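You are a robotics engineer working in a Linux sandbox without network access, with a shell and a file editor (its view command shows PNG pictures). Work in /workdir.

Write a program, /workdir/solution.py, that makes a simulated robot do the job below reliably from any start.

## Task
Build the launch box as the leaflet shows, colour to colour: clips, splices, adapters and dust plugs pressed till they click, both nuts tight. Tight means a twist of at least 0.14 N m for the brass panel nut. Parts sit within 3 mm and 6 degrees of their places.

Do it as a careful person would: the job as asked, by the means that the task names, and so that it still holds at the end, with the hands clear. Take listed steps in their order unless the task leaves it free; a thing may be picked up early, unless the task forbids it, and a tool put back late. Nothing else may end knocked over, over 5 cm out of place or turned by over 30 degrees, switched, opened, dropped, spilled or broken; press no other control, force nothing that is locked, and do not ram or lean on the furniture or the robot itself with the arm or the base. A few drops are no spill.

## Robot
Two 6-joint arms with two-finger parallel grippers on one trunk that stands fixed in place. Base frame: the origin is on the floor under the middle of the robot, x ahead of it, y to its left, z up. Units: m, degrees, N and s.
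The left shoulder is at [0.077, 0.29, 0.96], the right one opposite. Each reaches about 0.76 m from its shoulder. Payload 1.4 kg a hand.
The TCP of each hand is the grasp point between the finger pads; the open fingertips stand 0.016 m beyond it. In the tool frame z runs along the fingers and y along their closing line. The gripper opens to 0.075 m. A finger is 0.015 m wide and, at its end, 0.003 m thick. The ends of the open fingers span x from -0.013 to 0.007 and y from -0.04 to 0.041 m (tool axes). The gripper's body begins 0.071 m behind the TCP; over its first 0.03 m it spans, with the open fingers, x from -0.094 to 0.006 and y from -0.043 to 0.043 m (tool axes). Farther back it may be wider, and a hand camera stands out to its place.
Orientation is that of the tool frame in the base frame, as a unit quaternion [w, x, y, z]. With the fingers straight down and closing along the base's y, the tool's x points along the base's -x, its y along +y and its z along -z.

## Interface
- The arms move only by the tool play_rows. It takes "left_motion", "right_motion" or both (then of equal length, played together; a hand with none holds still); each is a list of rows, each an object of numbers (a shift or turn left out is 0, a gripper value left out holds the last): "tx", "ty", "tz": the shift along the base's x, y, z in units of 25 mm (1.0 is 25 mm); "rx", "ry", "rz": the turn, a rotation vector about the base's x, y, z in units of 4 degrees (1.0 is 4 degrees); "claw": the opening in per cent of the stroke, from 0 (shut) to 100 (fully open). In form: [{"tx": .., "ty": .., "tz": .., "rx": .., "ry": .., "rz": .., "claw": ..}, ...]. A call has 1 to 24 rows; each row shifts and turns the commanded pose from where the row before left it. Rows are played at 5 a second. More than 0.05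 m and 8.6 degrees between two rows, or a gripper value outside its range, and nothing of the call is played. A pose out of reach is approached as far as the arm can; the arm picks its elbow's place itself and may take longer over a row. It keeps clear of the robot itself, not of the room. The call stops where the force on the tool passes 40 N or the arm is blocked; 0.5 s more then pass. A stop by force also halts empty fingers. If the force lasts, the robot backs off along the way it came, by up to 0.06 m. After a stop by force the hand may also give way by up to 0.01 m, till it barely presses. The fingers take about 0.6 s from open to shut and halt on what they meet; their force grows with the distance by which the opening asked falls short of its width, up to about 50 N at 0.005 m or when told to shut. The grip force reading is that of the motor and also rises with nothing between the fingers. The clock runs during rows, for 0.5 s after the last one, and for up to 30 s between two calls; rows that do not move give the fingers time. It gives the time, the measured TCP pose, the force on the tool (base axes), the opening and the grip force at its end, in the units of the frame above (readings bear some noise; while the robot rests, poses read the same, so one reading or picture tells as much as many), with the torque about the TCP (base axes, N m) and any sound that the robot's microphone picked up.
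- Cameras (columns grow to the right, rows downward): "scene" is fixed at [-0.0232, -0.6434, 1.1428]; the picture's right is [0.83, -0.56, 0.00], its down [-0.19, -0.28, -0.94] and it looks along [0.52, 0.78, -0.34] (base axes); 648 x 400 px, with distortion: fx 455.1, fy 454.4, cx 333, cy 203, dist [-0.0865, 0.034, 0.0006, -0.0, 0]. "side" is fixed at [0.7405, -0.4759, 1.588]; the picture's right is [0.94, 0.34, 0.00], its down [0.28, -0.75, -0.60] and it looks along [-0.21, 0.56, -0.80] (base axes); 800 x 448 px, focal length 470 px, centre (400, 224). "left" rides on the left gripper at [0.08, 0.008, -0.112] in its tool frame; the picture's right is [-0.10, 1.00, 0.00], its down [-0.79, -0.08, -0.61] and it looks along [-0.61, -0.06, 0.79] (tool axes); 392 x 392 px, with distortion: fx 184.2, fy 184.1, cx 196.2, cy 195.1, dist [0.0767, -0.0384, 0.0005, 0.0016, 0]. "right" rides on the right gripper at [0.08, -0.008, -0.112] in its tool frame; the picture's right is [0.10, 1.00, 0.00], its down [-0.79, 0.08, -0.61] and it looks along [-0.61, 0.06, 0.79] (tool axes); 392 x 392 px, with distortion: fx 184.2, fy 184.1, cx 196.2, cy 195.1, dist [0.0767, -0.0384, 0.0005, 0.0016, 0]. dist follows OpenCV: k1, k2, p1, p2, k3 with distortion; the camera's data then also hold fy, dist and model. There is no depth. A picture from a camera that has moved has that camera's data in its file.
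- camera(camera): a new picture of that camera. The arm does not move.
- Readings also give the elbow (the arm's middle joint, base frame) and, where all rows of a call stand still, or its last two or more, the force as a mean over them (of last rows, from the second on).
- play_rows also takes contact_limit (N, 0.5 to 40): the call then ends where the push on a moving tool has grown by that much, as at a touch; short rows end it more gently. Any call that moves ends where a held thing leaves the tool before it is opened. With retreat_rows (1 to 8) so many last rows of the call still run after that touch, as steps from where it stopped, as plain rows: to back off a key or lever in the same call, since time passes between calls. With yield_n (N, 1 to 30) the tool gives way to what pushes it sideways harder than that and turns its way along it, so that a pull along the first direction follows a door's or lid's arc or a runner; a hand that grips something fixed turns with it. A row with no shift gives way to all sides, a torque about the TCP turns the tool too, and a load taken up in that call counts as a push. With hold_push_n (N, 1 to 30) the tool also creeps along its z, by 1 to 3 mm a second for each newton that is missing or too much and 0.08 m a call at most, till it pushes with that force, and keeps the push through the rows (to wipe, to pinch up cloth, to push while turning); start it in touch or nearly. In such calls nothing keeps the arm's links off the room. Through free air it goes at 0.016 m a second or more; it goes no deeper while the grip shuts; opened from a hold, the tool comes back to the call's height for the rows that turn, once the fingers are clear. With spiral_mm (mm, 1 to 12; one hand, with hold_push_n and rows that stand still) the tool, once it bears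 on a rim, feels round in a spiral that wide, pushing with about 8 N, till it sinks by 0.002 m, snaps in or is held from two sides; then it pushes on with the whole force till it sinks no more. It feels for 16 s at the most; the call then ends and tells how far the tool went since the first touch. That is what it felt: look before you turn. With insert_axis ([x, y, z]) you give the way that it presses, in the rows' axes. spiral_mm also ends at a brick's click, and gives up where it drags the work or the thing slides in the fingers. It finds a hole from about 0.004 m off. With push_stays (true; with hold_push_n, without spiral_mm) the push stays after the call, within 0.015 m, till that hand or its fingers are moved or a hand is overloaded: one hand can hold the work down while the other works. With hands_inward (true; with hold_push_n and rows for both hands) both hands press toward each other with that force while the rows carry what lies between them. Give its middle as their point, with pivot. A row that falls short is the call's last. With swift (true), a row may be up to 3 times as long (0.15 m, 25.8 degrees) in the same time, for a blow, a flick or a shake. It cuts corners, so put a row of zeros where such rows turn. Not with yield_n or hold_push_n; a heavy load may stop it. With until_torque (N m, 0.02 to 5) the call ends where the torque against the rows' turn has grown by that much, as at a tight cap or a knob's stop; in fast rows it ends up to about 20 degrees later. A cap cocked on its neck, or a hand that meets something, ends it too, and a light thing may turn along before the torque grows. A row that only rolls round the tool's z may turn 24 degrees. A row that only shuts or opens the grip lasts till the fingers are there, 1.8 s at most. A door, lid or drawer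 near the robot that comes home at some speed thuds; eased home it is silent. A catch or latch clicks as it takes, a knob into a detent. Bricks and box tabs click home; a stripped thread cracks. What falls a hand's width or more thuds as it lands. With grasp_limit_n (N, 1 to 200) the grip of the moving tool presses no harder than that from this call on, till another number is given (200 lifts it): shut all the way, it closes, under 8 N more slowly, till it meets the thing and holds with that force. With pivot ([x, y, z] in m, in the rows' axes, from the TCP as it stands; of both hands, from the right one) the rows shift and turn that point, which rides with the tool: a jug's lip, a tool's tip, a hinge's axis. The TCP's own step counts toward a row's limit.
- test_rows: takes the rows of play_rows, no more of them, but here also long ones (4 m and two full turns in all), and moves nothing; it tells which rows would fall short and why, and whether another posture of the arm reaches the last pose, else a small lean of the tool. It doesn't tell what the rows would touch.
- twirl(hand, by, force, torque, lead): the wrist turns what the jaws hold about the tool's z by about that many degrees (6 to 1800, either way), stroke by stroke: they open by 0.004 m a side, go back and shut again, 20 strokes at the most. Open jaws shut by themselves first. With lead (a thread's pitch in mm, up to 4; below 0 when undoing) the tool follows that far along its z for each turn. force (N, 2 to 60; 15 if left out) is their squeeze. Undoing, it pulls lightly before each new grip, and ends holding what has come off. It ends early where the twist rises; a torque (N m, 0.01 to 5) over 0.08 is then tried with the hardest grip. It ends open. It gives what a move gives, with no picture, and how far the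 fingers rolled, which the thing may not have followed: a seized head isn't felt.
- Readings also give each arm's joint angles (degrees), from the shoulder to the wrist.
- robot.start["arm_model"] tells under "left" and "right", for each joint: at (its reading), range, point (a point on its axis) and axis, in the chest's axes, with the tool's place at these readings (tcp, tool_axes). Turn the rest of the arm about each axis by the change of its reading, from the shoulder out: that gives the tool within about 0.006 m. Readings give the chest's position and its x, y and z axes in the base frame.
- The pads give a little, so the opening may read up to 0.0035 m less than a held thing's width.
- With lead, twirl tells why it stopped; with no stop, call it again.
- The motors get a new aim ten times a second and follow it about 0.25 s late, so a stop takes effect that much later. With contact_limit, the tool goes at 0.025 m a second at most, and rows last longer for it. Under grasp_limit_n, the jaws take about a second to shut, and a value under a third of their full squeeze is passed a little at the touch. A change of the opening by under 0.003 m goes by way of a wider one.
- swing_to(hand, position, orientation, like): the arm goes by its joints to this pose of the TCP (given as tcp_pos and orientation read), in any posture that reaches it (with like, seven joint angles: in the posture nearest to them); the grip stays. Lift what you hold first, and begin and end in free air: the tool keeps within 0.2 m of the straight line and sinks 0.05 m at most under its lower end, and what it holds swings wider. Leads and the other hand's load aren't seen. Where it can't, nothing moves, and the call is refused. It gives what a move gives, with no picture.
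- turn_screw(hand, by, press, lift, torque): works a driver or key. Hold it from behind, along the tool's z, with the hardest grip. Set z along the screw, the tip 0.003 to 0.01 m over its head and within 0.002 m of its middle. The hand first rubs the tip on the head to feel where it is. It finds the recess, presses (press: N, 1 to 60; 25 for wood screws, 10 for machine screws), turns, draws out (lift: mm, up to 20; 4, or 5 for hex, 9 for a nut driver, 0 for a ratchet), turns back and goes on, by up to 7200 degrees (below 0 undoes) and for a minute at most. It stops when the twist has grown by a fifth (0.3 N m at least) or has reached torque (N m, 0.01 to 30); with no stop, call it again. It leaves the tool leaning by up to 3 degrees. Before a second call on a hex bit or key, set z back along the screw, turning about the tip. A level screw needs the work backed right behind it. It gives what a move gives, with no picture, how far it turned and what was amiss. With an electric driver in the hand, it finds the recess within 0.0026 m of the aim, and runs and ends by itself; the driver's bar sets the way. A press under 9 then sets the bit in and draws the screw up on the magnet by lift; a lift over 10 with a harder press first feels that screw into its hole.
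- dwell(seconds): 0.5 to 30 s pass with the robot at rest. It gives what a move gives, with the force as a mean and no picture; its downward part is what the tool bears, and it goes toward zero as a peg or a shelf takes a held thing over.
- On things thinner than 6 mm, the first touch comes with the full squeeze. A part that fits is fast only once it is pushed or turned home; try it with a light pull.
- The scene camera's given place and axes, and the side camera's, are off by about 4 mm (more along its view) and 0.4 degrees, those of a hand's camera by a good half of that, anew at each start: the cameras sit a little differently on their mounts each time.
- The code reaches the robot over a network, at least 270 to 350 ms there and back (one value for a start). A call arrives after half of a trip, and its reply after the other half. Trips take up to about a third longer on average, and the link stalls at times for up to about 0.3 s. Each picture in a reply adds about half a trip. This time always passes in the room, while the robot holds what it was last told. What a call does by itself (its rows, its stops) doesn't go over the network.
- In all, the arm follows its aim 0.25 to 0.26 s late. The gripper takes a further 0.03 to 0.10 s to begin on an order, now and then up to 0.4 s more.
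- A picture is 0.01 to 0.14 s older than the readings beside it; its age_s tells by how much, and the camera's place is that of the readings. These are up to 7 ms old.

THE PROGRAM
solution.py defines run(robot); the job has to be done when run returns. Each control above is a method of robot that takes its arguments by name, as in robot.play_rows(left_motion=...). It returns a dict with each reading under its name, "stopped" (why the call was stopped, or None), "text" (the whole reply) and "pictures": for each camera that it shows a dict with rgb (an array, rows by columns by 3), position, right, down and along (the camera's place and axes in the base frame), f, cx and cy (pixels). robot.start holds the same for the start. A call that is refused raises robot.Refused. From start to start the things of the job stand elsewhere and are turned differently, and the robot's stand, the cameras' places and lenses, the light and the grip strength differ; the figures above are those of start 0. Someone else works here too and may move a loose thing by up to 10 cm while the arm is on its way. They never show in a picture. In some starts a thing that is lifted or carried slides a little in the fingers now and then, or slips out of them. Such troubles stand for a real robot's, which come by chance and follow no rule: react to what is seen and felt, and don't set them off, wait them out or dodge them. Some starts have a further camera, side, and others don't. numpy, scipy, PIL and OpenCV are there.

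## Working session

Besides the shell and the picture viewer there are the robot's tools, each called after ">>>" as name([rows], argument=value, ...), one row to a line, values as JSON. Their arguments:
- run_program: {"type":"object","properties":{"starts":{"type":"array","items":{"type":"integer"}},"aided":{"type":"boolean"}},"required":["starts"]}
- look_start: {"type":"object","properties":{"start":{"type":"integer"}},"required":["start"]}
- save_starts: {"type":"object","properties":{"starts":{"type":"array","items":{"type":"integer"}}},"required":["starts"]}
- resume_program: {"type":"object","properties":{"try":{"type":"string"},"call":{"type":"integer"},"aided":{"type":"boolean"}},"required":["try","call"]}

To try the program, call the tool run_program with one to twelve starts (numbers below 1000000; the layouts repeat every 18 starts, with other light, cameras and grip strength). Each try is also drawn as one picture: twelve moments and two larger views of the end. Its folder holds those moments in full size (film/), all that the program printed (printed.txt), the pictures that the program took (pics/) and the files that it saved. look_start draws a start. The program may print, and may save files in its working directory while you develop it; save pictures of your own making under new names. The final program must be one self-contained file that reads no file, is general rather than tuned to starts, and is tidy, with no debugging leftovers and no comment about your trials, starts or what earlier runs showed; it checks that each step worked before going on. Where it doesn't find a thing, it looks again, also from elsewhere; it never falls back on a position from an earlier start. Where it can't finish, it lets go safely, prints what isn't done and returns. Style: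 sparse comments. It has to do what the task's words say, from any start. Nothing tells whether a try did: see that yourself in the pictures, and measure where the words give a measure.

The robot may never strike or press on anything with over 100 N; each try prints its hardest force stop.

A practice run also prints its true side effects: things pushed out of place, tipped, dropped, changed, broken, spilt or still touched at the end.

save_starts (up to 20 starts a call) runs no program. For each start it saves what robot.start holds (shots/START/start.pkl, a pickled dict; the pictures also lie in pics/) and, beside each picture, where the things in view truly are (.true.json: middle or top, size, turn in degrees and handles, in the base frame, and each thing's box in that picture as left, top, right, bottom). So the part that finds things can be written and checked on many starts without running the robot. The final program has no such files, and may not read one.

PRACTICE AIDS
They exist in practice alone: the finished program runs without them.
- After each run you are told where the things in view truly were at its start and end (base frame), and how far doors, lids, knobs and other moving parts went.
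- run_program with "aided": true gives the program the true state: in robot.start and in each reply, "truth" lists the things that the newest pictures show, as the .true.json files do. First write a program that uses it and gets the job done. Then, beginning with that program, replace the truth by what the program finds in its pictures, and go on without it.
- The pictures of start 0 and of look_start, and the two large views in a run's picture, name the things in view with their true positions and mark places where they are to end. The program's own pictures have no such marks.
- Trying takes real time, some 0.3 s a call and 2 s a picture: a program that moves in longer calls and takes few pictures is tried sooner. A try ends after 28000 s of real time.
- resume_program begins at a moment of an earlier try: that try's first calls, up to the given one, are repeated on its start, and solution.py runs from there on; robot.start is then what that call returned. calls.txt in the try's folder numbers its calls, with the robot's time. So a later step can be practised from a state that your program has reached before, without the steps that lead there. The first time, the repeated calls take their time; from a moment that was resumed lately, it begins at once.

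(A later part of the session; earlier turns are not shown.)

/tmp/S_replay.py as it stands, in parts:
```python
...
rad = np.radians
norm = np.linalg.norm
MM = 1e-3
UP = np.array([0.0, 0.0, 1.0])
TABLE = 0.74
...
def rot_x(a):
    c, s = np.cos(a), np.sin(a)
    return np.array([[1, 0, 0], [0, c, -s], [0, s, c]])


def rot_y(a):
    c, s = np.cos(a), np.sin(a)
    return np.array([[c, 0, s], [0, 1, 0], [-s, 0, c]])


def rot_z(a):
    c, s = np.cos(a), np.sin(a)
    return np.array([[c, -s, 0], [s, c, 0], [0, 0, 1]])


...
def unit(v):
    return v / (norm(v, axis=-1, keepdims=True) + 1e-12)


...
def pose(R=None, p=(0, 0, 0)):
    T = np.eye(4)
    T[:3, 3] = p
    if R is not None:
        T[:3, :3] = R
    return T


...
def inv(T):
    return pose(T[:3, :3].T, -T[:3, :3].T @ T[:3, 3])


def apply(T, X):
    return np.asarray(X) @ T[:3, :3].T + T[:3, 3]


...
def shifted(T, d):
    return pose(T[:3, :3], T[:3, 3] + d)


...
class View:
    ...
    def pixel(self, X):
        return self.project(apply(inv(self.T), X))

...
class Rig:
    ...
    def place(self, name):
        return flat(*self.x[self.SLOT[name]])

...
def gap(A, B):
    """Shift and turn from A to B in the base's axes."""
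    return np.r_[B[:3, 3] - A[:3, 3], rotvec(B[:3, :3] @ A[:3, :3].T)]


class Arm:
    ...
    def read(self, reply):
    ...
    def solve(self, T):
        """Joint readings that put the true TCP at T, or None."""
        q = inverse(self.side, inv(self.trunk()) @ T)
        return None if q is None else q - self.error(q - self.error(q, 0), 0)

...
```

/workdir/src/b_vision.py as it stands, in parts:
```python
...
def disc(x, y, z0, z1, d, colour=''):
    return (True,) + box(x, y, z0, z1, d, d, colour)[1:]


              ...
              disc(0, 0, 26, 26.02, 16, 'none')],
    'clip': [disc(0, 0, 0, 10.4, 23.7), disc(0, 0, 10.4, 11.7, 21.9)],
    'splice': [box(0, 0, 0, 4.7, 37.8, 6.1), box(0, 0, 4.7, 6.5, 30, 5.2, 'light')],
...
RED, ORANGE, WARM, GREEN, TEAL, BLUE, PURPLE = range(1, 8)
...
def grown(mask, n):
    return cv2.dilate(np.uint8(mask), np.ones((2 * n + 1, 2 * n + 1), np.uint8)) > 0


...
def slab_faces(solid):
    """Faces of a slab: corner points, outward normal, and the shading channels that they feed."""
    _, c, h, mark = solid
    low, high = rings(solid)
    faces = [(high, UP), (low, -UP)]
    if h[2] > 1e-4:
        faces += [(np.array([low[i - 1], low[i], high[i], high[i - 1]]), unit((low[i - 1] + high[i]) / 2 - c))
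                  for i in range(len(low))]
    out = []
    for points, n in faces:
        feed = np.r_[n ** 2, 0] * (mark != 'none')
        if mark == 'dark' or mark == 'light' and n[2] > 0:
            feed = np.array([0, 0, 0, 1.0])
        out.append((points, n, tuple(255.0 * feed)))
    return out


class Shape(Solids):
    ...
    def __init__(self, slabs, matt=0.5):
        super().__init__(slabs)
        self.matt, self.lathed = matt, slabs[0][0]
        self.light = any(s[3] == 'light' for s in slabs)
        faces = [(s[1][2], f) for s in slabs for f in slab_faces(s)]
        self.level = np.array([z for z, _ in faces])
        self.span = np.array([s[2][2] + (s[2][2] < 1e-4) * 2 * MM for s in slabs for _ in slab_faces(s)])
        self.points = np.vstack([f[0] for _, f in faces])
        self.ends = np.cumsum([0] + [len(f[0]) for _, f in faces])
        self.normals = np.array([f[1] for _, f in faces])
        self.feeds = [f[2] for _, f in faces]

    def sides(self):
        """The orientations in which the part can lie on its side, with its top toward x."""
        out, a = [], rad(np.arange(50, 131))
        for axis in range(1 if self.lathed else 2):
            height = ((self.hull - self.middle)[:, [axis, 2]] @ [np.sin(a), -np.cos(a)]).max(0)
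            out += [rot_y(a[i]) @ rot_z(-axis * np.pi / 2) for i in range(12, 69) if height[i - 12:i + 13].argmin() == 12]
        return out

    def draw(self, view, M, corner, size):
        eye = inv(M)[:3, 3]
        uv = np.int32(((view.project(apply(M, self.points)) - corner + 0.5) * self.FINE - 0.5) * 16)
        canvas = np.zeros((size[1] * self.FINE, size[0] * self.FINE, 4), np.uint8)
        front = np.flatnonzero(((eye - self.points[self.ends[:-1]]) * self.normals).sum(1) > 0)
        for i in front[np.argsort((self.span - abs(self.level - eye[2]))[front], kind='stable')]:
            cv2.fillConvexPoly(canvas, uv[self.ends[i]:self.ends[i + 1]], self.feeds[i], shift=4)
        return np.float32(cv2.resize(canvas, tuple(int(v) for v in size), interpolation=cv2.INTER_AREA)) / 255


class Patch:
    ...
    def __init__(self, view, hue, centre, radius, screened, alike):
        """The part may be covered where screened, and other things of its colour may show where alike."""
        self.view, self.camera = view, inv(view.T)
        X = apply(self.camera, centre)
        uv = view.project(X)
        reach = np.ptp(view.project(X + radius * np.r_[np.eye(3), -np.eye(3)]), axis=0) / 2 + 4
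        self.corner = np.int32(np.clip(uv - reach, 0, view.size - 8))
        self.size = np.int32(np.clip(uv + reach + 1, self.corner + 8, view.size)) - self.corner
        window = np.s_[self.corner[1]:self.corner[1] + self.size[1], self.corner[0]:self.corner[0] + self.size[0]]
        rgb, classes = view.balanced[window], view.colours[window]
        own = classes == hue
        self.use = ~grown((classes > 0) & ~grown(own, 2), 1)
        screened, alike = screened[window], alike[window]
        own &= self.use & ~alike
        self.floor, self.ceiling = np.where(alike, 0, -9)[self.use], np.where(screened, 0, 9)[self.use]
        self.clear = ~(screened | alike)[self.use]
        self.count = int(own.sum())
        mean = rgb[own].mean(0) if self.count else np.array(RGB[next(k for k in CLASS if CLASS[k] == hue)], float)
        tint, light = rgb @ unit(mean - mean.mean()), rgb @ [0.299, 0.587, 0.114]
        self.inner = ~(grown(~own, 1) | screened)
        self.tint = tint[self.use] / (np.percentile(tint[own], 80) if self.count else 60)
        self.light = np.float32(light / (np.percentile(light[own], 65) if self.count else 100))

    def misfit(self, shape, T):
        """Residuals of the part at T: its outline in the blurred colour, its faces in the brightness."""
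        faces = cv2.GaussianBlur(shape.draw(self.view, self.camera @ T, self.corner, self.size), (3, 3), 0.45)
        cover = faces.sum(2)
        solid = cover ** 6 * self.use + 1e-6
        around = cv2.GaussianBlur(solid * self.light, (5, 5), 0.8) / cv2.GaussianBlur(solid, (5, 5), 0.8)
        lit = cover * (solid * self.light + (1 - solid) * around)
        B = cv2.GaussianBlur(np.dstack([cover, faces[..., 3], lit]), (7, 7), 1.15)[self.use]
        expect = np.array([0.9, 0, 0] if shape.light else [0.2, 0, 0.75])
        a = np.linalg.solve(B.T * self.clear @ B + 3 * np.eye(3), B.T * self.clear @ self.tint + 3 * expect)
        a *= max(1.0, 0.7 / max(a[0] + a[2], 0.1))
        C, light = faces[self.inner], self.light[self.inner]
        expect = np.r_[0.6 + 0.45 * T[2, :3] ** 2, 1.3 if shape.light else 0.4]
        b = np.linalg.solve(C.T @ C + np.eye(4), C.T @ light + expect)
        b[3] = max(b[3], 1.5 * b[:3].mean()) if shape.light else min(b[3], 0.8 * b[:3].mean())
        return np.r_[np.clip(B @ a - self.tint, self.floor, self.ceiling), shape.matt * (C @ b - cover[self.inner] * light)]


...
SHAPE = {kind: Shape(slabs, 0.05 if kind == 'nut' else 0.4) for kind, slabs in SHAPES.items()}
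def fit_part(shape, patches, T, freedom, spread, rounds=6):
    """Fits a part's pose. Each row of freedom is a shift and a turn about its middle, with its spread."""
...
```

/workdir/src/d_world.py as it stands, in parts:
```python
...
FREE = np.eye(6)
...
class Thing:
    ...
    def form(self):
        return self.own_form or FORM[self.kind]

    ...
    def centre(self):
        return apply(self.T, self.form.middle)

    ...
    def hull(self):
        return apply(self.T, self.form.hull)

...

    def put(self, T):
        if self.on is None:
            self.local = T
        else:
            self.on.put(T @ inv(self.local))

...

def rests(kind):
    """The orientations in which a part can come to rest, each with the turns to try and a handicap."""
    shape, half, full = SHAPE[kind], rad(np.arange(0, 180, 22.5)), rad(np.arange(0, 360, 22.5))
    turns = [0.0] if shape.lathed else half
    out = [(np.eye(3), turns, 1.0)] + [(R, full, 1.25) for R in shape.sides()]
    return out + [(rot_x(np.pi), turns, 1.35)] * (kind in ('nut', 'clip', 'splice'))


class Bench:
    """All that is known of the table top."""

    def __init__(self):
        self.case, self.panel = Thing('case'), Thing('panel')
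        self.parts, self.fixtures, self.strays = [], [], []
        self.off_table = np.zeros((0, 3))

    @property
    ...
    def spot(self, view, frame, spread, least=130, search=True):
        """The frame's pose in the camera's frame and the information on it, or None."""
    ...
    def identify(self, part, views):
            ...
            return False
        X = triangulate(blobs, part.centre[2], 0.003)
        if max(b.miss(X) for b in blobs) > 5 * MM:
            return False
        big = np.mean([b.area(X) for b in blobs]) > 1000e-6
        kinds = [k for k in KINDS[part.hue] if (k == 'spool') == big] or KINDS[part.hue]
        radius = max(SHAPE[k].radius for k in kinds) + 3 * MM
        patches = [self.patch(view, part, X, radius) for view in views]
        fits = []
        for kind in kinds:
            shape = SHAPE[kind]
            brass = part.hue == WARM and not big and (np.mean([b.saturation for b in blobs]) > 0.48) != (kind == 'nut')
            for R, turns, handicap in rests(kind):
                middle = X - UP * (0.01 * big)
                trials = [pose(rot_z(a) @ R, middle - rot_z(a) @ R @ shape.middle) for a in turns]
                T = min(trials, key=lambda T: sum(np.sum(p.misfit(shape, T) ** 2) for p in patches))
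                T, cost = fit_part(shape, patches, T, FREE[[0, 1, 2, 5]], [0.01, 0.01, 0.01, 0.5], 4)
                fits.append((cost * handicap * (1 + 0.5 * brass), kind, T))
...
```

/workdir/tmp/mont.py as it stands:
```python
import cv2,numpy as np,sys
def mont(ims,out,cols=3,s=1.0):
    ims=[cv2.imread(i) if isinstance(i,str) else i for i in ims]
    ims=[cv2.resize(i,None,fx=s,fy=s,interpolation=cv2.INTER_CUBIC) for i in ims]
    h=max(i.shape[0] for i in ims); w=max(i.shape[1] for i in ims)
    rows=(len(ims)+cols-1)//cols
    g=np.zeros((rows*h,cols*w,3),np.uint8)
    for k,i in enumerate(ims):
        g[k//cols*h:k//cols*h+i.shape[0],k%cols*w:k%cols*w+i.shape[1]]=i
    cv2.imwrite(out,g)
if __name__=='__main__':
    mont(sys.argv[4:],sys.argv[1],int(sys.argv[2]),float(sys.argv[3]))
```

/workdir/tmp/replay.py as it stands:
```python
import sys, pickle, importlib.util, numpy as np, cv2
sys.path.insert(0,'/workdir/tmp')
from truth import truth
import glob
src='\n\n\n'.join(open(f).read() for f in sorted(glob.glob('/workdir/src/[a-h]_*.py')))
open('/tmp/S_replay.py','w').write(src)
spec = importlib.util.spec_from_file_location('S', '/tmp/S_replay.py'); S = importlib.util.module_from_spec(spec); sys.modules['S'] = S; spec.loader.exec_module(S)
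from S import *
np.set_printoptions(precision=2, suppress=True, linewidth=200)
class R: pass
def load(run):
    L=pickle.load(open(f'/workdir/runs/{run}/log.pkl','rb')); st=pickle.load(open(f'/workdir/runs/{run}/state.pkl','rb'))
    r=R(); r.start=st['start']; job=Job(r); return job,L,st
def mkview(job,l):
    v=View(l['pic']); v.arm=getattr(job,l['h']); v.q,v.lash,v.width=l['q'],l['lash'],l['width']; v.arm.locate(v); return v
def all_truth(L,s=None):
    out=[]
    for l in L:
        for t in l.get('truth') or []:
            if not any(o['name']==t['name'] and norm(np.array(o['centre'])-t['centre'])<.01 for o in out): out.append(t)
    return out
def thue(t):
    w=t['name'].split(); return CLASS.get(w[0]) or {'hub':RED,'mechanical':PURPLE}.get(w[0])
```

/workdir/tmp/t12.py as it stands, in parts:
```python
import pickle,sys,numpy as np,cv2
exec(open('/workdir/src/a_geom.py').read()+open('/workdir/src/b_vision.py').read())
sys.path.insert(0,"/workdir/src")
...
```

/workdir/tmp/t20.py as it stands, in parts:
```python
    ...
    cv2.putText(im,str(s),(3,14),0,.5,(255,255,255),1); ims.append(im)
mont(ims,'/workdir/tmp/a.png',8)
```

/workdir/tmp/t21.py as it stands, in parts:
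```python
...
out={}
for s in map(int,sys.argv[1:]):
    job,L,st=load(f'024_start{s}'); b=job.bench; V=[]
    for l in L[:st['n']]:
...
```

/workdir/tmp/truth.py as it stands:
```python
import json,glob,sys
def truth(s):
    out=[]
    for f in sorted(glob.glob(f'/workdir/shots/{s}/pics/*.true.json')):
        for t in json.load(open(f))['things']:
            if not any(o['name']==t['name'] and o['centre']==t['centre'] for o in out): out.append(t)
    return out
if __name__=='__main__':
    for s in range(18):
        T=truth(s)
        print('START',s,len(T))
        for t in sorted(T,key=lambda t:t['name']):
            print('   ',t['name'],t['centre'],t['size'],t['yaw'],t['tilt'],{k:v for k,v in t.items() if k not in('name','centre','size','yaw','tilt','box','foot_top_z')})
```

```bash
cd /workdir/tmp; cat > t22.py <<'P'
from replay import *
from mont import mont
ims=[]
for s,i in ((6,31),(10,35),(4,34),(13,31),(10,33),(1,44),(7,46)):
    job,L,st=load(f'024_start{s}'); job.rig.x,job.rig.P=st['rig']
    c=next(p[1] for p in st['pairs'] if p[2]==i)
    for k in (i,i+1):
        v=mkview(job,L[k]); uv=np.int32(v.pixel(c)); r=45 if s!=1 else 60; im=cv2.copyMakeBorder(np.ascontiguousarray(L[k]['pic']['rgb'][...,::-1]),r,r,r,r,0)[uv[1]:uv[1]+2*r,uv[0]:uv[0]+2*r]
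        im=cv2.resize(im,(320,320),interpolation=cv2.INTER_CUBIC); cv2.putText(im,f'{s} {k}',(3,14),0,.5,(0,255,255),1); ims.append(im)
mont(ims,'/workdir/tmp/a.png',6)
P
python3 t22.py
```

```text
(no output)
```

View /workdir/tmp/a.png

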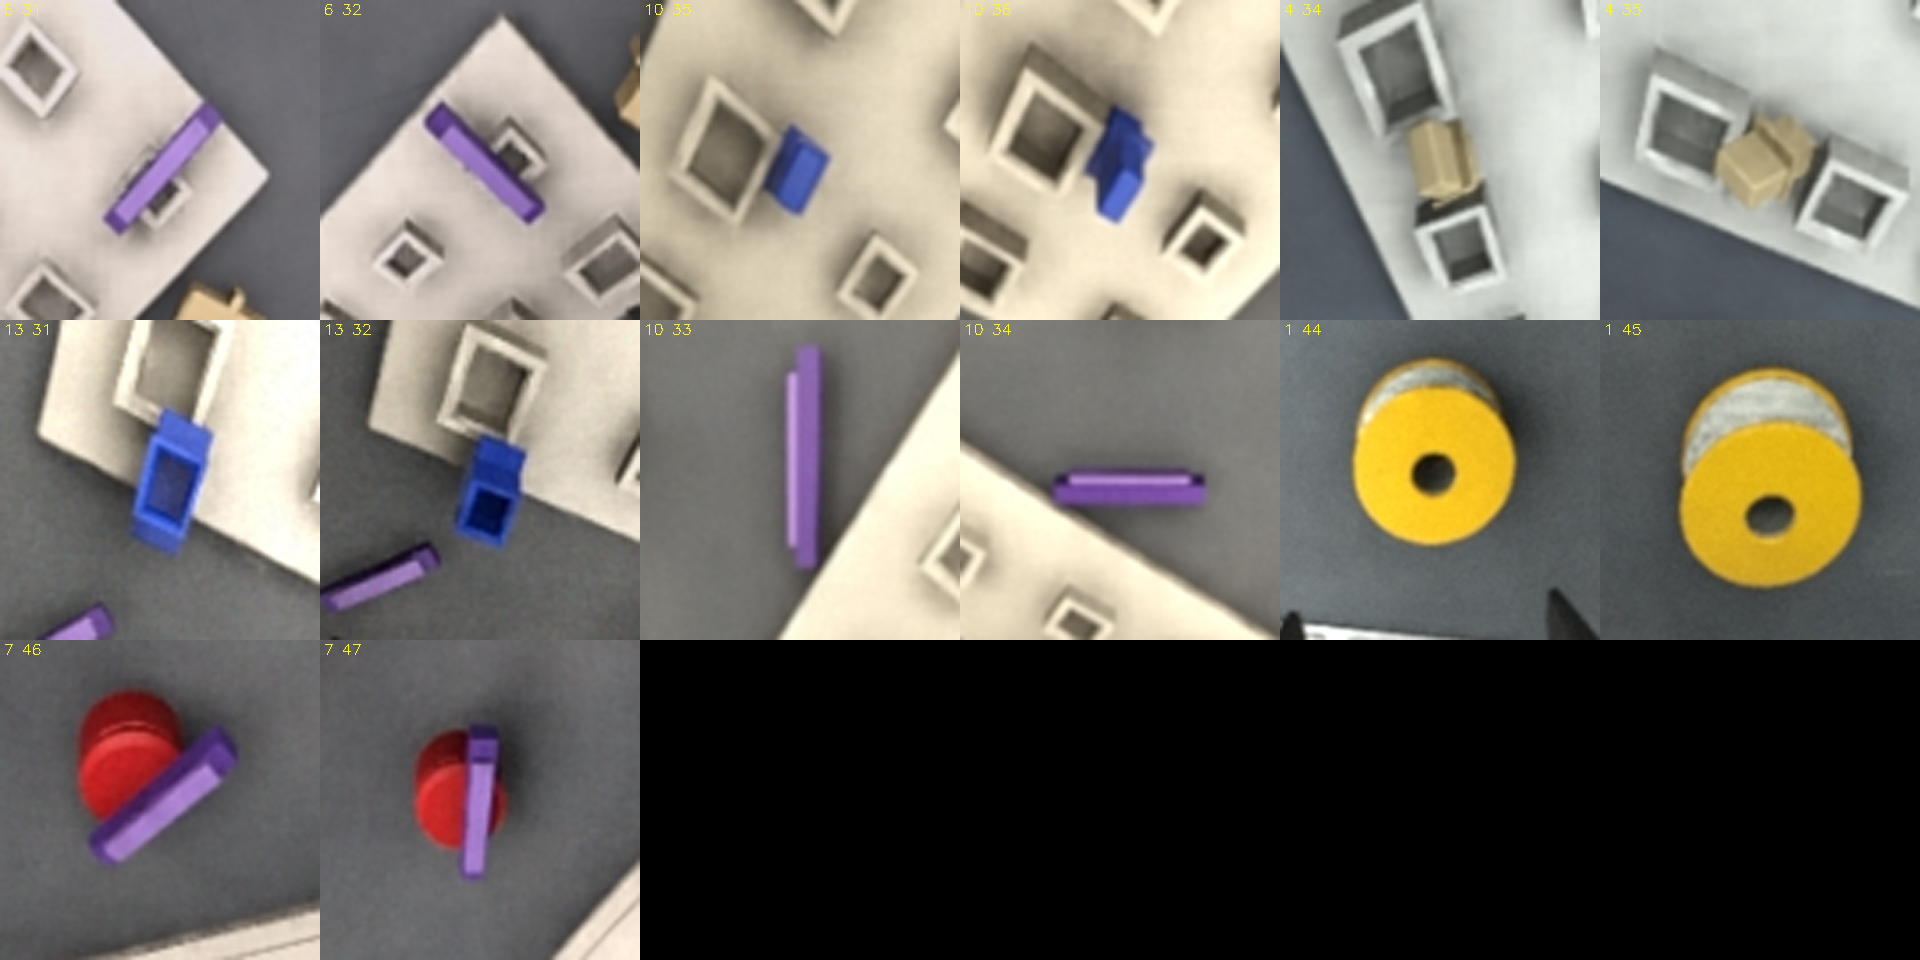

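```bash
cd /workdir/tmp; python3 - <<'P'
from truth import truth
import numpy as np
H=dict(plug=.750,adapter=.753,nut=.749,clip=.746,splice=.743,spool=.753,case=.769,panel=.754)
for s in range(18):
    T=truth(s); o=[]
    for t in T:
        k=t['name'].split()[-1]
        if k not in H: o.append(t['name']); continue
        c=np.array(t['centre']); r=min(np.hypot(c[0]-.06,c[1]-.3),np.hypot(c[0]-.06,c[1]+.3))
        if abs(c[2]-H[k])>.0015 or t['tilt']>2: o.append(f"{t['name']} z+{(c[2]-H[k])*1e3:.0f} tilt {t['tilt']} r {r:.2f}")
        elif r>.655 and k not in('case',): o.append(f"FAR {k} {r:.3f}")
    c=next(t for t in T if t['name']=='launch case')
    print(s,'case',c['centre'][:2],c['yaw'],o)
P
```

```text
0 case [0.587, 0.083] -80.0 ['FAR adapter 0.686', 'FAR adapter 0.704']
1 case [0.562, 0.121] 5.0 ['blue dust plug z+6 tilt 0 r 0.39', 'FAR adapter 0.675']
2 case [0.551, 0.071] 2.0 []
3 case [0.561, 0.094] -8.0 []
4 case [0.533, 0.164] 64.0 ['beige dust plug z+7 tilt 43 r 0.54']
5 case [0.546, 0.114] -89.0 []
6 case [0.545, 0.181] -86.0 ['mechanical splice z+13 tilt 0 r 0.48', 'FAR adapter 0.662', 'beige panel adapter z+-7 tilt 89 r 0.49']
7 case [0.502, 0.205] -89.0 ['mechanical splice z+13 tilt 0 r 0.61', 'FAR plug 0.664']
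8 case [0.539, 0.146] 172.0 []
9 case [0.552, 0.169] -91.0 ['FAR panel 0.706', 'FAR plug 0.705', 'FAR plug 0.729']
10 case [0.493, 0.204] 91.0 ['mechanical splice z+0 tilt 90 r 0.44', 'blue dust plug z+7 tilt 6 r 0.52']
11 case [0.555, 0.11] -90.0 ['FAR clip 0.692', 'FAR adapter 0.660', 'FAR adapter 0.656', 'FAR plug 0.663']
12 case [0.543, -0.053] -88.0 ['blue dust plug z+7 tilt 5 r 0.51']
13 case [0.571, 0.042] 69.0 ['blue panel adapter z+6 tilt 0 r 0.48']
14 case [0.549, 0.152] -90.0 ['mechanical splice z+6 tilt 0 r 0.54', 'FAR splice 0.684', 'FAR plug 0.655']
15 case [0.505, 0.21] -90.0 ['beige panel adapter z+6 tilt 0 r 0.52']
16 case [0.631, 0.035] -78.0 ['FAR nut 0.681']
17 case [0.515, -0.039] -90.0 ['blue panel adapter z+6 tilt 0 r 0.43', 'green panel adapter z+6 tilt 0 r 0.43']
```

```bash
cd /workdir/tmp; cat p8.py; echo -----; cat p9.py; echo ----; cat p10.py | head -40; grep -h -i "stroke\|turn" ../runs/021_start15/printed.txt | head -30
```

```text
def run(robot):
    c = resume(robot, '/workdir/runs/017_start15/panel.pkl'); L, rig = c.L, c.rig; c.seated = []; Z = 50; top = Model(case_solids() + moved(panel_solids(), 0, 0, Z)); rig.reset('case', flat(.505, .21, rad(-90)))
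    def hold(H, seat, turns): return best_yaw(c, L, H, seat, top, turns, L.width + .008)
    try:
        H = take(c, L, 'green panel', 'adapter', 'green', (.37, .232), lambda P: yaw_of(P), .016, .03); keep(c, 'adapterup'); np.save('Ha.npy', H)
        seat = hold(H, seat_at(*PORTS['green'], Z + 2), (0, 180))
        F = peck(c, L, H, SHAPE['adapter'].hull, seat, top, [(0, 2.), (1.5, 0), (0, -1.2), (-1., 0), (0, .7), (.6, 0), (0, 0), (0, -.5), (-.5, 0)], 'adapter', W(.15, 1, 1))
        if F is not None: press(L, F, seat, H, 8) or press(L, F, seat, H, 15) or press(L, F, seat, H, 25)
        let_go(L); tell(c, 'green panel', (.5, .2)); c.seated.append(apply(seat_at(*PORTS['green'], Z + 2 - 11), SHAPE['adapter'].hull)); keep(c, 'adapter')
        fetch(c, L, 'green dust', (.372, -.055), .012, .03, (.38, .40), 25, lambda P: yaw_of(P) - np.pi)
        H = take(c, L, 'green dust', 'plug', 'green', (.38, .40), lambda P: wrap(yaw_of(P), np.pi), .012, .025)
        seat = hold(H, seat_at(*PORTS['green'], Z + 2 - 11 + 25.6), (0, 180))
        F = peck(c, L, H, SHAPE['plug'].hull, seat, top, [(0, 2.5), (2., 0), (0, -1.5), (-1.2, 0), (0, .7), (0, 0), (0, -.5), (-.5, 0)], 'plug', W(.15, 1, 1))
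        if F is not None: press(L, F, seat, H, 8) or press(L, F, seat, H, 15) or press(L, F, seat, H, 25)
        let_go(L); tell(c, 'green dust', (.5, .2)); c.seated.append(apply(seat_at(*PORTS['green'], Z + 2 - 11 + 17.6), SHAPE['plug'].hull)); keep(c, 'plug')
        fetch(c, L, 'nut', (.611, .102), .009, .04, (.38, .40))
        H = take(c, L, 'nut', 'nut', 'brass', (.38, .40), lambda P: 0, .009, .04); keep(c, 'nutup'); np.save('Hn.npy', H)
        seat = hold(H, seat_at(*STUDS[0], 58), [np.degrees(yaw_of(L.tool @ H) - yaw_of(L.tool)) + 180 + 90 + k for k in (-60, 60)])
        F = peck(c, L, H, SHAPE['nut'].hull, seat, top, [(0, 2.5), (1.5, 0), (0, -1.), (0, 0)], 'nut', W(.15, 1, 15))
        keep(c, 'nuton')
    finally:
        pickle.dump(LOG, open('log.pkl', 'wb'))
-----
def follow(a, poses, opening=None, **options):
    qs = np.array([a.solve(T) for T in poses]); qs += (a.q - qs[0]) * np.linspace(1, 0, len(qs))[:, None] ** 4
    way = np.tanh(np.gradient(qs, axis=0) / rad(.05)); aims = qs + a.lag.mean(1) + way * (np.ptp(a.lag, axis=1) / 2 * .8 + BACKLASH)
    return a.play(list(aims), opening, **options)
def run(robot):
    c = resume(robot, '/workdir/runs/020_start15/nuttight.pkl'); L, rig = c.L, c.rig; c.seated = []; Z = 50; top = Model(case_solids() + moved(panel_solids(), 0, 0, Z))
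    H = np.load('/workdir/runs/018_start15/Hn.npy'); F = rig.place('case'); seat = seat_at(*STUDS[0], 58)
    def st(tag, pic=True):
        print(tag, 't %.1f' % L.reply['time'], untwist(inv(F @ seat) @ L.tool @ H)[:3] * 1e3, 'F', L.force, 'T', L.reply['left_torque'], 'w %.1f' % (L.width * 1e3), 'q6 %.1f lag %.1f' % (deg(L.q[5]), deg(L.aim[5] - L.q[5])))
        if pic: shot(L, tag); tell(c, 'nut', (.49, .3))
    def arc(T, angle, drop):
        n = int(abs(angle) / rad(7)) + 1; about = (T @ H)[:3, 3]
        return [shifted(turned(T, -UP * angle * k / n, about), -UP * drop * k / n) for k in range(n + 1)]
    try:
        st('start'); T = L.tool; T = shifted(T, np.r_[((F @ seat)[:3, 3] - (T @ H)[:3, 3])[:2], +.002]); pitch = .001
        for k in range(7):
            total = rad(108) - L.q[5]
            P = arc(T, total, pitch * total / 2 / np.pi); follow(L, P, until_torque=.3); T = P[-1]; st(' turn')
            if L.reply['stopped'] or abs(L.reply['left_torque'][2]) > .2: break
            L.relax(); L.grip(.036); st(' open', False)
            P = arc(T, -rad(205), 0); follow(L, P[::3] if len(P) % 3 == 1 else P[::3] + P[-1:], pace=.12, swift=True); T = P[-1]; st(' back', False)
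            L.settle(T, weight=W(1, 2, 10), tries=2); L.relax(); L.grip(0, grasp_limit_n=30); st(' grip', False); keep(c, 'stroke%d' % k)
        keep(c, 'nuttight')
    finally:
        pickle.dump(LOG, open('log.pkl', 'wb'))
----
def run(robot):
    c = resume(robot, '/workdir/runs/010_start15/cal.pkl'); L, rig = c.L, c.rig; c.seated = []
    def low(T, pts): return apply(T, pts)[:, 2].min() * 1e3 - 740
    cam = np.array([[.08, .008, -.112]])
    try:
        for xy, yaw, pitches in (((.58, .66), 0, (30, 48, 56, 64)), ((.40, .60), -90, (-34, -42, -50))):
            for p in pitches:
                R = downward(rad(yaw), rad(p)); G = pose(R, [*xy, .8]); F = finger_points(.02); G = shifted(G, -UP * low(G, F[F[:, 2] > .015]) * MM)
                if slack(L.solve(G)) < 2: print('no', p); continue
                L.sweep([L.solve(shifted(L.tool, UP * .04)) if L.tool[2, 3] < .82 else L.q, L.solve(shifted(G, UP * .09)), L.solve(shifted(G, UP * .045))], .02); o = []
                for h in (.03, .02, .012, .005, -.003, -.010):
                    L.glide(shifted(G, UP * h)); o.append('%.0f>%.1f(%.0f)' % (h * 1e3, low(L.tool, F[F[:, 2] > .015]), L.force[2]))
                    if low(L.tool, F[F[:, 2] > .015]) - h * 1e3 > 8: break
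                print('pitch', p, *o, 'cam %.1f body %.1f finger %.1f' % (low(L.tool, cam), low(L.tool, BODY[:98]), low(L.tool, F)), 'tilt %.1f' % deg(np.arccos(-L.tool[2, 2])))
                L.relax(); L.glide(shifted(L.tool, UP * .04))
        for at, yaws, pitch in (((0, -66.5), (0, 180), 0), ((-101.5, 14), (90, -90), 25)):
            v = shot(L, 'x'); C = tpose(thing(c, 'launch case', fresh=True)) if any('case' in t['name'] for t in c.robot.truth) else rig.place('case')
            G = max((grasp_pose(C @ seat_at(*at, 0), yaw_of(C) + rad(y), .032, rad(pitch)) for y in yaws), key=lambda G: slack(L.solve(G)))
            go(L, G, .022, .04); down_to(L, G); L.relax(); L.grip(0, grasp_limit_n=200); print('grip', L.width, L.reply['left_grip_force'], L.force); T0 = L.tool
            for h in (.015, .03, .05):
                L.glide(shifted(T0, UP * h)); shot(L, 'lift'); t = thing(c, 'launch case', fresh=True); print('lift', h, err(L, T0), L.force, L.width, t['centre'], t['foot_top_z'], t['yaw'], t['tilt'])
            L.glide(shifted(T0, UP * .015)); L.glide(T0); print('down', err(L, T0), L.force); L.relax(); L.grip(.022); L.glide(shifted(L.tool, UP * .05))
    finally:
        pickle.dump(LOG, open('log.pkl', 'wb'))
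 turn t 719.5 [-2.56  2.11 -8.19] F [ 8.4 -1.5  0.2] T [-0.09, -0.1, 0.1] w 20.5 q6 94.9 lag 0.7
== saved stroke0 call 482
 turn t 740.7 [-1.48  2.31 -8.04] F [ 2.7 -0.9  0.4] T [-0.01, -0.18, 0.18] w 20.5 q6 95.8 lag 1.1
== saved stroke1 call 490
 turn t 761.2 [-4.43  3.   -7.2 ] F [ 8.2 -1.1 -0.4] T [-0.04, 0.15, 0.33] w 20.8 q6 93.8 lag 1.7
```

```bash
cd /workdir; python3 - <<'P'
p='src/b_vision.py'; s=open(p).read()
s=s.replace("""    'clip': [disc(0, 0, 0, 10.4, 23.7), disc(0, 0, 10.4, 11.7, 21.9)],""","""    'clip': [disc(0, 0, 0, 10.4, 23.7), disc(0, 0, 10.4, 11.7, 21.9), disc(0, 0, 0, 0.02, 5.2, 'dark')],""")
s=s.replace("""        feed = np.r_[n ** 2, 0] * (mark != 'none')
        if mark == 'dark' or mark == 'light' and n[2] > 0:
            feed = np.array([0, 0, 0, 1.0])
        out.append((points, n, tuple(255.0 * feed)))
    return out
""","""        feed = [0, 0, 0, 1] if mark == 'dark' else np.r_[n ** 2, 0] * (mark != 'none')
        out.append((points, n, tuple(255.0 * np.array(feed)), mark == 'light'))
    return out
""")
s=s.replace("""        self.feeds = [f[2] for _, f in faces]
""","""        self.feeds = [f[2] for _, f in faces]
        self.cap = np.array([f[3] for _, f in faces])
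""")
s=s.replace("""    def draw(self, view, M, corner, size):
        eye = inv(M)[:3, 3]
""","""    def draw(self, view, M, up, corner, size):
        eye, bright = inv(M)[:3, 3], self.cap & (self.normals @ up > 0.7)
""")
s=s.replace("""            cv2.fillConvexPoly(canvas, uv[self.ends[i]:self.ends[i + 1]], self.feeds[i], shift=4)""",
"""            cv2.fillConvexPoly(canvas, uv[self.ends[i]:self.ends[i + 1]], (0, 0, 0, 255) if bright[i] else self.feeds[i], shift=4)""")
s=s.replace("shape.draw(self.view, self.camera @ T, self.corner, self.size)","shape.draw(self.view, self.camera @ T, T[2, :3], self.corner, self.size)")
s=s.replace("""        tint, light = rgb @ unit(mean - mean.mean()), rgb @ [0.299, 0.587, 0.114]
""","""        around = np.r_[rgb[self.use & ~grown(classes == hue, 3)], np.full((20, 3), 60.0)]
        tint = rgb @ np.linalg.solve(around.T @ around / len(around) + 30 * np.eye(3), mean)
        light = rgb @ [0.299, 0.587, 0.114]
""")
s=s.replace("self.tint = tint[self.use] / (np.percentile(tint[own], 80) if self.count else 60)","self.tint = tint[self.use] / (np.percentile(tint[own], 80) if self.count else np.inf)")
open(p,'w').write(s)

p='src/d_world.py'; s=open(p).read()
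a=s.index("        fits = []\n        for kind in kinds:")
s=s[:a]+'''        brass = np.mean([b.saturation for b in blobs]) > 0.45
        kinds = [k for k in kinds if part.hue != WARM or big or brass == (k == 'nut')]
        fits = []
        for kind, leaning in itertools.product(kinds, (False, True)) and [(k, e) for e in (False, True) for k in kinds]:
            if leaning and (big or min(f[0] for f in fits) < 0.06):
                break
            shape, freedom = SHAPE[kind], list(range(6)) if leaning else [0, 1, 2, 5]
            for R, turns, handicap in rests(shape, leaning):
                trials = [pose(rot_z(a) @ R, X - rot_z(a) @ R @ shape.middle) for a in turns]
                T = min(trials, key=lambda T: sum(np.sum(p.misfit(shape, T) ** 2) for p in patches))
                T, cost = fit_part(shape, patches, T, FREE[freedom], np.repeat([0.01, 0.5], 3)[freedom], 4 + 3 * leaning)
                fits.append((cost * handicap, kind, T))
        cost, kind, T = min(fits, key=lambda f: f[0])
        self.fits = fits
        part.kind, part.local, part.known, part.cost = kind, T, True, cost
        lift = part.hull[:, 2].min() - TABLE
        if lift < 3 * MM or min(t.spacing(part.centre[None])[0] for t in self.things if t is not part) > 3 * MM:
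            part.local = shifted(T, -UP * lift)
        return cost < 0.5
'''
s=s.replace("for kind, leaning in itertools.product(kinds, (False, True)) and [(k, e) for e in (False, True) for k in kinds]:","for leaning, kind in itertools.product((False, True), kinds):")
a=s.index("def rests(kind):"); b=s.index("class Bench:")
s=s[:a]+'''def rests(shape, leaning):
    """The orientations in which a part can come to rest, each with the turns to try and a handicap."""
    half, full = rad(np.arange(0, 180, 22.5)), rad(np.arange(0, 360, 22.5))
    if leaning:
        slants = [rot_y(rad(a)) @ rot_z(rad(b)) for a in (35, 130) for b in ([0] if shape.lathed else [0, 90])]
        return [(R, full, 1.5) for R in slants] + [(np.eye(3), full[:1] if shape.lathed else half, 1.4)]
    turns = [0.0] if shape.lathed else half
    return [(np.eye(3), turns, 1.0), (rot_x(np.pi), turns, 1.35)] + [(R, full, 1.2) for R in shape.sides()]


'''+s[b:]
s=s.replace('''    def put(self, T):
''','''    def spacing(self, X):
        """How far points are from the thing's footprint."""
        if self.kind in SHAPE:
            return norm(X[..., :2] - self.centre[:2], axis=-1) - norm((self.hull - self.centre)[:, :2], axis=1).max()
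        d = abs(apply(inv(self.T), X)[..., :2]) - self.form.size[:2] / 2
        return norm(np.maximum(d, 0), axis=-1) + np.minimum(d.max(-1), 0)

    def put(self, T):
''')
open(p,'w').write(s)
P
export OMP_NUM_THREADS=1 OPENBLAS_NUM_THREADS=1; cd tmp; python3 t21.py 1 4 6 7 9 10 13 16 | grep -v "NOVIEW\|?5\|clip,180\|splice,180"
```

```text
START 1
   green dust plug      l plug    tilt 0 cost 0.016 next 1.4x(plug,180) sat 0.69  e [ 2.8 -3.6  0.1] dyaw -2 true tilt 0 (27, 28)
   yellow launch spool  l spool   tilt 180 cost 0.067 next 1.1x(spool,0) sat 0.94 BAD e [-5.4  4.5  0. ] dyaw 0 true tilt 0 (44, 45)
START 4
   beige dust plug      r plug    tilt 44 cost 0.061 next 1.3x(plug,131) sat 0.32  e [ 0.9 -0.9 -2. ] dyaw 1 true tilt 43 (34, 35)
   yellow launch spool  l spool   tilt 0 cost 0.012 next 1.4x(spool,180) sat 0.80  e [-3.   0.2  0. ] dyaw 0 true tilt 0 (52, 53)
START 6
   beige panel adapter  l adapter tilt 90 cost 0.035 next 3.6x(adapter,68) sat 0.29  e [ 2.2  0.6 -0.4] dyaw 1 true tilt 89 (35, 36)
   mechanical splice    l splice  tilt 0 cost 0.014 next 1.4x(splice,90) sat 0.36  e [-1.7  3.6  0.2] dyaw 0 true tilt 0 (42, 43)
   yellow launch spool  l spool   tilt 0 cost 0.019 next 1.2x(spool,180) sat 0.71  e [-2.4  0.9  0. ] dyaw 0 true tilt 0 (52, 53)
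START 7
   FAIL ?3 [ 0.63 -0.4   0.73] [False, False]
   mechanical splice    l splice  tilt 0 cost 0.011 next 1.6x(splice,90) sat 0.37  e [-0.6  0.3 -0.8] dyaw -0 true tilt 0 (46, 47)
START 9
START 10
   mechanical splice    r splice  tilt 90 cost 0.043 next 1.2x(splice,0) sat 0.38  e [-1.9  2.4  0. ] dyaw 0 true tilt 90 (33, 34)
   blue dust plug       r plug    tilt 0 cost 0.052 next 2.1x(plug,180) sat 0.67 BAD e [-2.   1.9 -6.9] dyaw 11 true tilt 6 (35, 36)
   blue panel adapter   r adapter tilt 0 cost 0.026 next 1.3x(adapter,180) sat 1.10  e [ 2.   2.8 -0.2] dyaw -1 true tilt 0 (37, 38)
START 13
   beige dust plug      r plug    tilt 0 cost 0.022 next 1.4x(plug,180) sat 0.26  e [-0.6 -0.7  0.1] dyaw 1 true tilt 0 (29, 30)
   blue panel adapter   r adapter tilt 0 cost 0.035 next 1.8x(adapter,180) sat 0.86  e [ 0.6 -0.1  0.3] dyaw 1 true tilt 0 (31, 32)
   yellow launch spool  l spool   tilt 0 cost 0.014 next 1.4x(spool,180) sat 0.71  e [ 0. -0.  0.] dyaw 0 true tilt 0 (43, 44)
START 16
   mechanical splice    r splice  tilt 0 cost 0.013 next 1.4x(splice,90) sat 0.36  e [ 0.9 -0.2  0.2] dyaw 0 true tilt 0 (32, 33)
beige adapter        7 cost 0.011 0.035 sat 0.29 0.33 area 324 492 cpu 0.5 rz -0.9 yaw sd 0.6 e sd [1.5  0.81 0.07]
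beige plug           5 cost 0.015 0.061 sat 0.25 0.32 area 161 255 cpu 0.7 rz -0.7 yaw sd 0.8 e sd [1.14 1.14 0.86]
blue adapter         7 cost 0.016 0.035 sat 0.82 1.14 area 262 450 cpu 0.5 rz -0.9 yaw sd 1.4 e sd [1.2  1.56 0.19]
blue plug            4 cost 0.012 0.052 sat 0.67 0.83 area 135 165 cpu 0.5 rz -1.6 yaw sd 4.5 e sd [1.26 0.73 3.03]
brass nut            13 cost 0.003 0.006 sat 0.55 0.71 area 459 488 cpu 0.3 rz 2.5 yaw sd 0.0 e sd [1.06 1.15 0.  ]
green adapter        6 cost 0.012 0.014 sat 0.67 0.96 area 316 473 cpu 0.5 rz -0.8 yaw sd 0.4 e sd [0.96 0.96 0.  ]
green plug           6 cost 0.016 0.037 sat 0.63 0.89 area 171 245 cpu 0.5 rz -0.3 yaw sd 1.0 e sd [1.38 1.52 0.  ]
hub clip             15 cost 0.006 0.023 sat 0.85 1.25 area 361 575 cpu 0.2 rz -1.2 yaw sd 0.0 e sd [1.75 0.88 0.  ]
mechanical splice    15 cost 0.014 0.043 sat 0.28 0.42 area 232 352 cpu 0.2 rz -1.4 yaw sd 0.4 e sd [1.57 1.54 0.28]
orange spool         7 cost 0.010 0.019 sat 0.68 1.01 area 2456 2877 cpu 0.4 rz 3.7 yaw sd 0.0 e sd [1.48 1.35 0.  ]
yellow spool         8 cost 0.011 0.067 sat 0.71 0.94 area 2804 3050 cpu 0.4 rz 1.2 yaw sd 0.0 e sd [1.96 1.65 0.  ]
```

```bash
cd /workdir; python3 - <<'P'
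p='src/d_world.py'; s=open(p).read()
s=s.replace("""def rests(shape, leaning):
    \"\"\"The orientations in which a part can come to rest, each with the turns to try and a handicap.\"\"\"
    half, full = rad""","""def rests(kind, leaning):
    \"\"\"The orientations in which a part can come to rest, each with the turns to try and a handicap.\"\"\"
    shape, half, full = SHAPE[kind], rad""")
s=s.replace("""    return [(np.eye(3), turns, 1.0), (rot_x(np.pi), turns, 1.35)] + [(R, full, 1.2) for R in shape.sides()]""",
"""    overturned = [(rot_x(np.pi), turns, 1.35)] if kind in ('nut', 'clip', 'splice') else []
    return [(np.eye(3), turns, 1.0)] + [(R, full, 1.15) for R in shape.sides()] + overturned""")
s=s.replace("rests(shape, leaning):","rests(kind, leaning):")
open(p,'w').write(s)
P
cat > tmp/t23.py <<'P'
from replay import *
for s in map(int,sys.argv[1:]):
    job,L,st=load(f'024_start{s}'); b=job.bench; job.rig.x,job.rig.P=st['rig']; x=job.rig.x
    print('START',s,'L',np.degrees(x[:6]),'R',np.degrees(x[24:30]),'trunk',x[48:54]*1e3)
    for f in (b.case,b.panel): f.local=job.rig.place(f.kind)
    E={'left':[],'right':[]}
    for i,l in enumerate(L):
        v=mkview(job,l)
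        for f in (b.case,b.panel):
            r=b.spot(v,f,[.02]*3+[.08]*3,search=False)
            if r and v.score>.7:
                T=v.T@r[0]; g=gap(f.T,T)*np.repeat([1e3,57.3],3); E[l['h']].append(np.r_[i>=st['n'],g])
                if '-v' in sys.argv[0] or abs(g[:3]).max()>3: print('   ',i,i>=st['n'],l['h'],f.kind,'%.2f'%v.score,g,np.degrees(l['q']).round(0))
    for h,e in E.items():
        e=np.array(e)
        for k in (0,1):
            m=e[e[:,0]==k,1:]
            if len(m): print('  ',h,'held-out' if k else 'fitted',len(m),'rms',np.sqrt((m**2).mean(0)))
P
cd tmp; python3 t23.py 1 4 6 7 9 10 13 16
```

```text
START 1 L [-1.12  0.08  0.19 -3.42  0.93  1.43] R [-1.72  0.34 -0.05  0.6   0.22  1.4 ] trunk [ -1.26   0.57  -1.67   4.09 -14.42   2.96]
    2 False left case 0.79 [ 1.42 -1.39 -3.08 -1.   -1.62  0.91] [ 5. 47. 56. 51. -1. -1.]
    34 True left case 0.73 [-3.29 -1.32  2.06 -0.14  1.58  0.03] [-33.  48.  74.  61.  -0. -76.]
    44 True left panel 0.94 [-4.96  0.03 -3.25  0.36  1.53 -0.05] [14. 70. 29. 84.  9. 84.]
   left fitted 17 rms [0.56 0.49 1.14 0.38 0.56 0.24]
   left held-out 9 rms [2.12 0.64 1.56 0.35 0.79 0.14]
   right fitted 16 rms [0.8  1.28 1.04 0.56 0.49 0.2 ]
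   right held-out 6 rms [0.9  1.01 1.08 0.26 0.32 0.26]
START 4 L [-1.77 -0.12 -0.45 -2.11  0.54 -0.92] R [-1.89  0.07 -0.12  2.1   0.56 -0.1 ] trunk [ -1.09   0.72  -1.77   3.5  -11.23  -0.96]
    0 False left panel 0.78 [ 1.5   3.   -2.99  0.26  0.28  0.45] [-23.  47.  53.  80.   0. -35.]
    16 False right panel 0.82 [ 5.93  7.63 -4.72 -0.19  0.1  -0.42] [50. 43. 60. 56.  0.  1.]
    18 False right panel 0.75 [ 1.08  5.24 -2.67 -0.2  -0.28 -0.25] [ 45.  37.  81.  37.  -5. -89.]
    19 False right panel 0.82 [ 1.36  7.83 -4.   -0.02 -0.13 -0.54] [ 40.  46.  53.  64. -27. -77.]
    21 False right panel 0.78 [ 2.31  3.94 -2.46  0.24  0.17  0.07] [42. 53. 41. 62.  6. 41.]
    27 True right case 0.91 [-1.29 -5.57  0.69 -0.3  -0.4   0.26] [  3.  65.  41.  45. -31. -46.]
    28 True right case 0.84 [-0.24 -4.24  0.53 -0.29 -0.31  0.16] [  8.  65.  37.  45. -30. -42.]
    32 True right case 0.81 [-3.84  3.64 -0.57  0.48  0.26  0.42] [ 37.  36.  94.  47.  -1. -72.]
    33 True right case 0.83 [ -6.7  -12.85   4.84  -1.48   1.1    0.23] [ 25.  34.  98.  45. -10. -85.]
   left fitted 15 rms [0.61 1.03 0.89 0.27 0.37 0.15]
   left held-out 16 rms [1.09 0.97 0.78 0.42 0.52 0.25]
   right fitted 14 rms [1.83 3.45 1.99 0.33 0.13 0.21]
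   right held-out 6 rms [3.26 6.16 2.02 0.71 0.52 0.24]
START 6 L [-0.71  0.67  0.09 -0.05 -0.16 -2.33] R [-1.16 -0.49  1.3   1.29 -0.42  3.64] trunk [  0.29   0.23  -4.42  -0.19 -23.32   1.44]
    0 False left panel 0.88 [ 2.35  3.05 -3.13  0.03 -0.37  0.02] [-23.  48.  51.  81.   0. -36.]
    10 False left panel 0.89 [ 3.86  3.03 -1.51  0.19 -0.28  0.31] [ -9.   6. 127.   7.   0. -16.]
    18 False right case 0.79 [-1.24  4.52 -1.93  1.69 -0.09  0.14] [ 34.  43.  61.  73.  -0. -37.]
    33 True right case 0.92 [ 3.04  1.5  -0.07 -0.29  0.12 -0.16] [28. 70. 23. 44.  0. -2.]
    51 True left panel 0.83 [ 1.16 -0.02 -4.05 -1.5  -1.01 -0.79] [-22.  45.  78.  66. -16.  62.]
   left fitted 19 rms [1.26 1.55 1.19 0.18 0.37 0.15]
   left held-out 16 rms [0.75 0.71 1.35 0.5  0.37 0.29]
   right fitted 10 rms [0.64 1.61 0.85 0.58 0.15 0.13]
   right held-out 4 rms [1.64 1.96 0.97 0.16 0.11 0.12]
START 7 L [-0.04  0.6  -0.34  0.76  0.69 -4.39] R [-0.75 -0.01 -0.21  2.12  0.17  1.18] trunk [ -1.15   0.41  -7.48   1.47 -21.28  -2.99]
    4 False left panel 0.88 [-0.86 -3.21 -0.91  0.26 -0.35  0.04] [35. 43. 60. 70.  6. 39.]
    5 False left panel 0.96 [-0.7  -3.51 -1.29 -0.03 -0.61 -0.4 ] [ 6. 40. 68. 71. -1. -0.]
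    22 False right panel 0.80 [  8.29  24.83 -10.95  -0.2   -3.45   0.17] [53. 58. 35. 56. 10.  6.]
    24 False right panel 0.78 [ 2.53  2.45 -5.92 -1.64 -1.12 -1.25] [ 34.  47.  59.  47. -18.  98.]
    31 True left case 0.85 [-1.38 -3.8   2.71 -1.26  0.18 -0.4 ] [-36.  74.  27.  81.   9. -73.]
   left fitted 16 rms [0.96 1.58 0.77 0.5  0.38 0.24]
   left held-out 14 rms [1.13 1.83 1.08 0.83 0.39 0.26]
   right fitted 14 rms [2.45 6.75 3.46 0.56 1.02 0.6 ]
   right held-out 2 rms [1.24 0.65 0.95 0.28 0.2  0.48]
START 9 L [ 0.78  0.12  0.03 -0.22 -0.28 -2.16] R [-0.18 -0.37  0.   -1.6  -1.82  1.69] trunk [  0.19  -0.38  -3.15  -0.12 -14.04  -0.4 ]
    16 False right panel 0.95 [ 20.66  20.61 -10.08   0.45  -0.35   0.63] [49. 43. 59. 57. -0.  1.]
    17 False right case 0.83 [-0.32  4.35 -1.17  1.77 -0.13  0.36] [ 34.  43.  60.  77.   1. -35.]
    20 False right panel 0.82 [13.31 19.27 -8.48 -0.72 -0.58 -0.94] [37. 59. 37. 52. -3. -5.]
    44 True left panel 0.95 [ 0.89  2.85 -3.41 -0.12 -0.71 -0.28] [-4. 60. 44. 36. -0.  2.]
   left fitted 15 rms [0.39 0.89 0.62 0.17 0.21 0.12]
   left held-out 15 rms [1.05 1.06 1.15 0.24 0.31 0.17]
   right fitted 11 rms [7.42 8.62 4.   0.6  0.23 0.37]
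   right held-out 1 rms [1.73 0.13 0.04 0.17 0.09 0.07]
START 10 L [-1.36  0.4   0.02  0.25 -0.99  2.75] R [-0.82  0.44  0.01  2.94  0.45  1.82] trunk [ -1.08   0.16  -2.98  -1.12 -11.07   3.05]
    8 False left panel 0.74 [ 4.48  5.24 -8.11 -1.65 -1.86 -1.14] [-12.  38.  72.  52.  11. -18.]
    38 True right case 0.79 [ 3.08  1.25 -1.29 -0.21  0.39 -0.18] [ 22.  70.  33.  44. -31. -45.]
    48 True left panel 0.90 [ 4.12  3.01 -4.14  0.5   0.01  0.57] [ -6.  20. 118.  31.   0.  -4.]
   left fitted 17 rms [1.27 1.65 2.22 0.5  0.51 0.29]
   left held-out 13 rms [1.5  0.98 1.53 0.32 0.29 0.24]
   right fitted 10 rms [0.69 0.55 0.46 0.45 0.28 0.22]
   right held-out 4 rms [1.56 1.56 1.15 0.21 0.4  0.17]
START 13 L [-0.58  0.14 -0.23  1.98 -0.27  1.87] R [-1.33  0.17  0.12  3.56 -1.75  1.59] trunk [  0.5    0.04  -3.83  -1.18 -10.96  -0.24]
    17 False right panel 0.91 [ 2.04 15.23 -6.29  0.54  0.6   0.43] [ 25.  39.  65.  67. -28. -93.]
    21 False right panel 0.75 [ 7.93 13.16 -9.34  0.37 -1.3  -1.45] [ 14.  43.  71.  40. -17.  52.]
    24 True right case 0.85 [-0.49 -4.57 -0.8  -0.63  0.11  0.05] [  2.  57.  54.  36. -27. -43.]
   left fitted 15 rms [0.59 0.43 0.9  0.39 0.38 0.14]
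   left held-out 4 rms [1.68 0.66 1.2  0.46 0.26 0.52]
   right fitted 11 rms [2.5  6.08 3.51 0.26 0.52 0.46]
   right held-out 9 rms [0.62 1.82 1.04 0.27 0.31 0.09]
START 16 L [-0.35  0.53 -0.29  1.05  0.74  2.14] R [ 0.08  0.52 -0.11  2.18  1.42 -0.97] trunk [  1.14   0.02  -4.6    2.24 -20.59   0.72]
    0 False left panel 0.91 [-0.54 -0.64 -3.04  0.23  2.19  0.42] [-23.  48.  51.  81.   0. -35.]
    6 False left panel 0.78 [ 1.21  3.48 -2.94  0.03 -0.54 -0.28] [ -28.   48.   56.   68.  -10. -104.]
    19 False right panel 0.88 [ 0.2   3.04 -2.77  0.11 -0.19  0.04] [ 37.  54.  48.  66.   3. -99.]
    21 False right panel 0.70 [ 2.96  3.67 -1.97 -0.47 -0.8  -0.56] [ 42.  48.  68.  24.  10. -13.]
    28 True right case 0.98 [ 1.26  6.08 -1.54  0.89 -0.17  0.14] [ -5.  63.  41.  75. -31. -91.]
    34 True right case 0.90 [-3.1  -1.17  1.57 -0.02  0.34  0.04] [14. 53. 65. 61. -1. 37.]
    37 True right case 0.74 [ 0.4   4.86 -8.56  0.62  5.63  2.25] [32. 45. 77. 46. -2.  2.]
    45 True left case 1.00 [-3.62 -0.51  3.28 -0.42  0.58 -0.01] [-34.  43.  81.  45.  -0.  -4.]
   left fitted 13 rms [0.49 1.05 1.24 0.18 0.7  0.17]
   left held-out 12 rms [1.42 0.65 1.21 0.36 0.44 0.19]
   right fitted 12 rms [0.96 1.46 1.17 0.2  0.3  0.17]
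   right held-out 9 rms [1.67 2.7  2.96 0.41 1.94 0.79]
```

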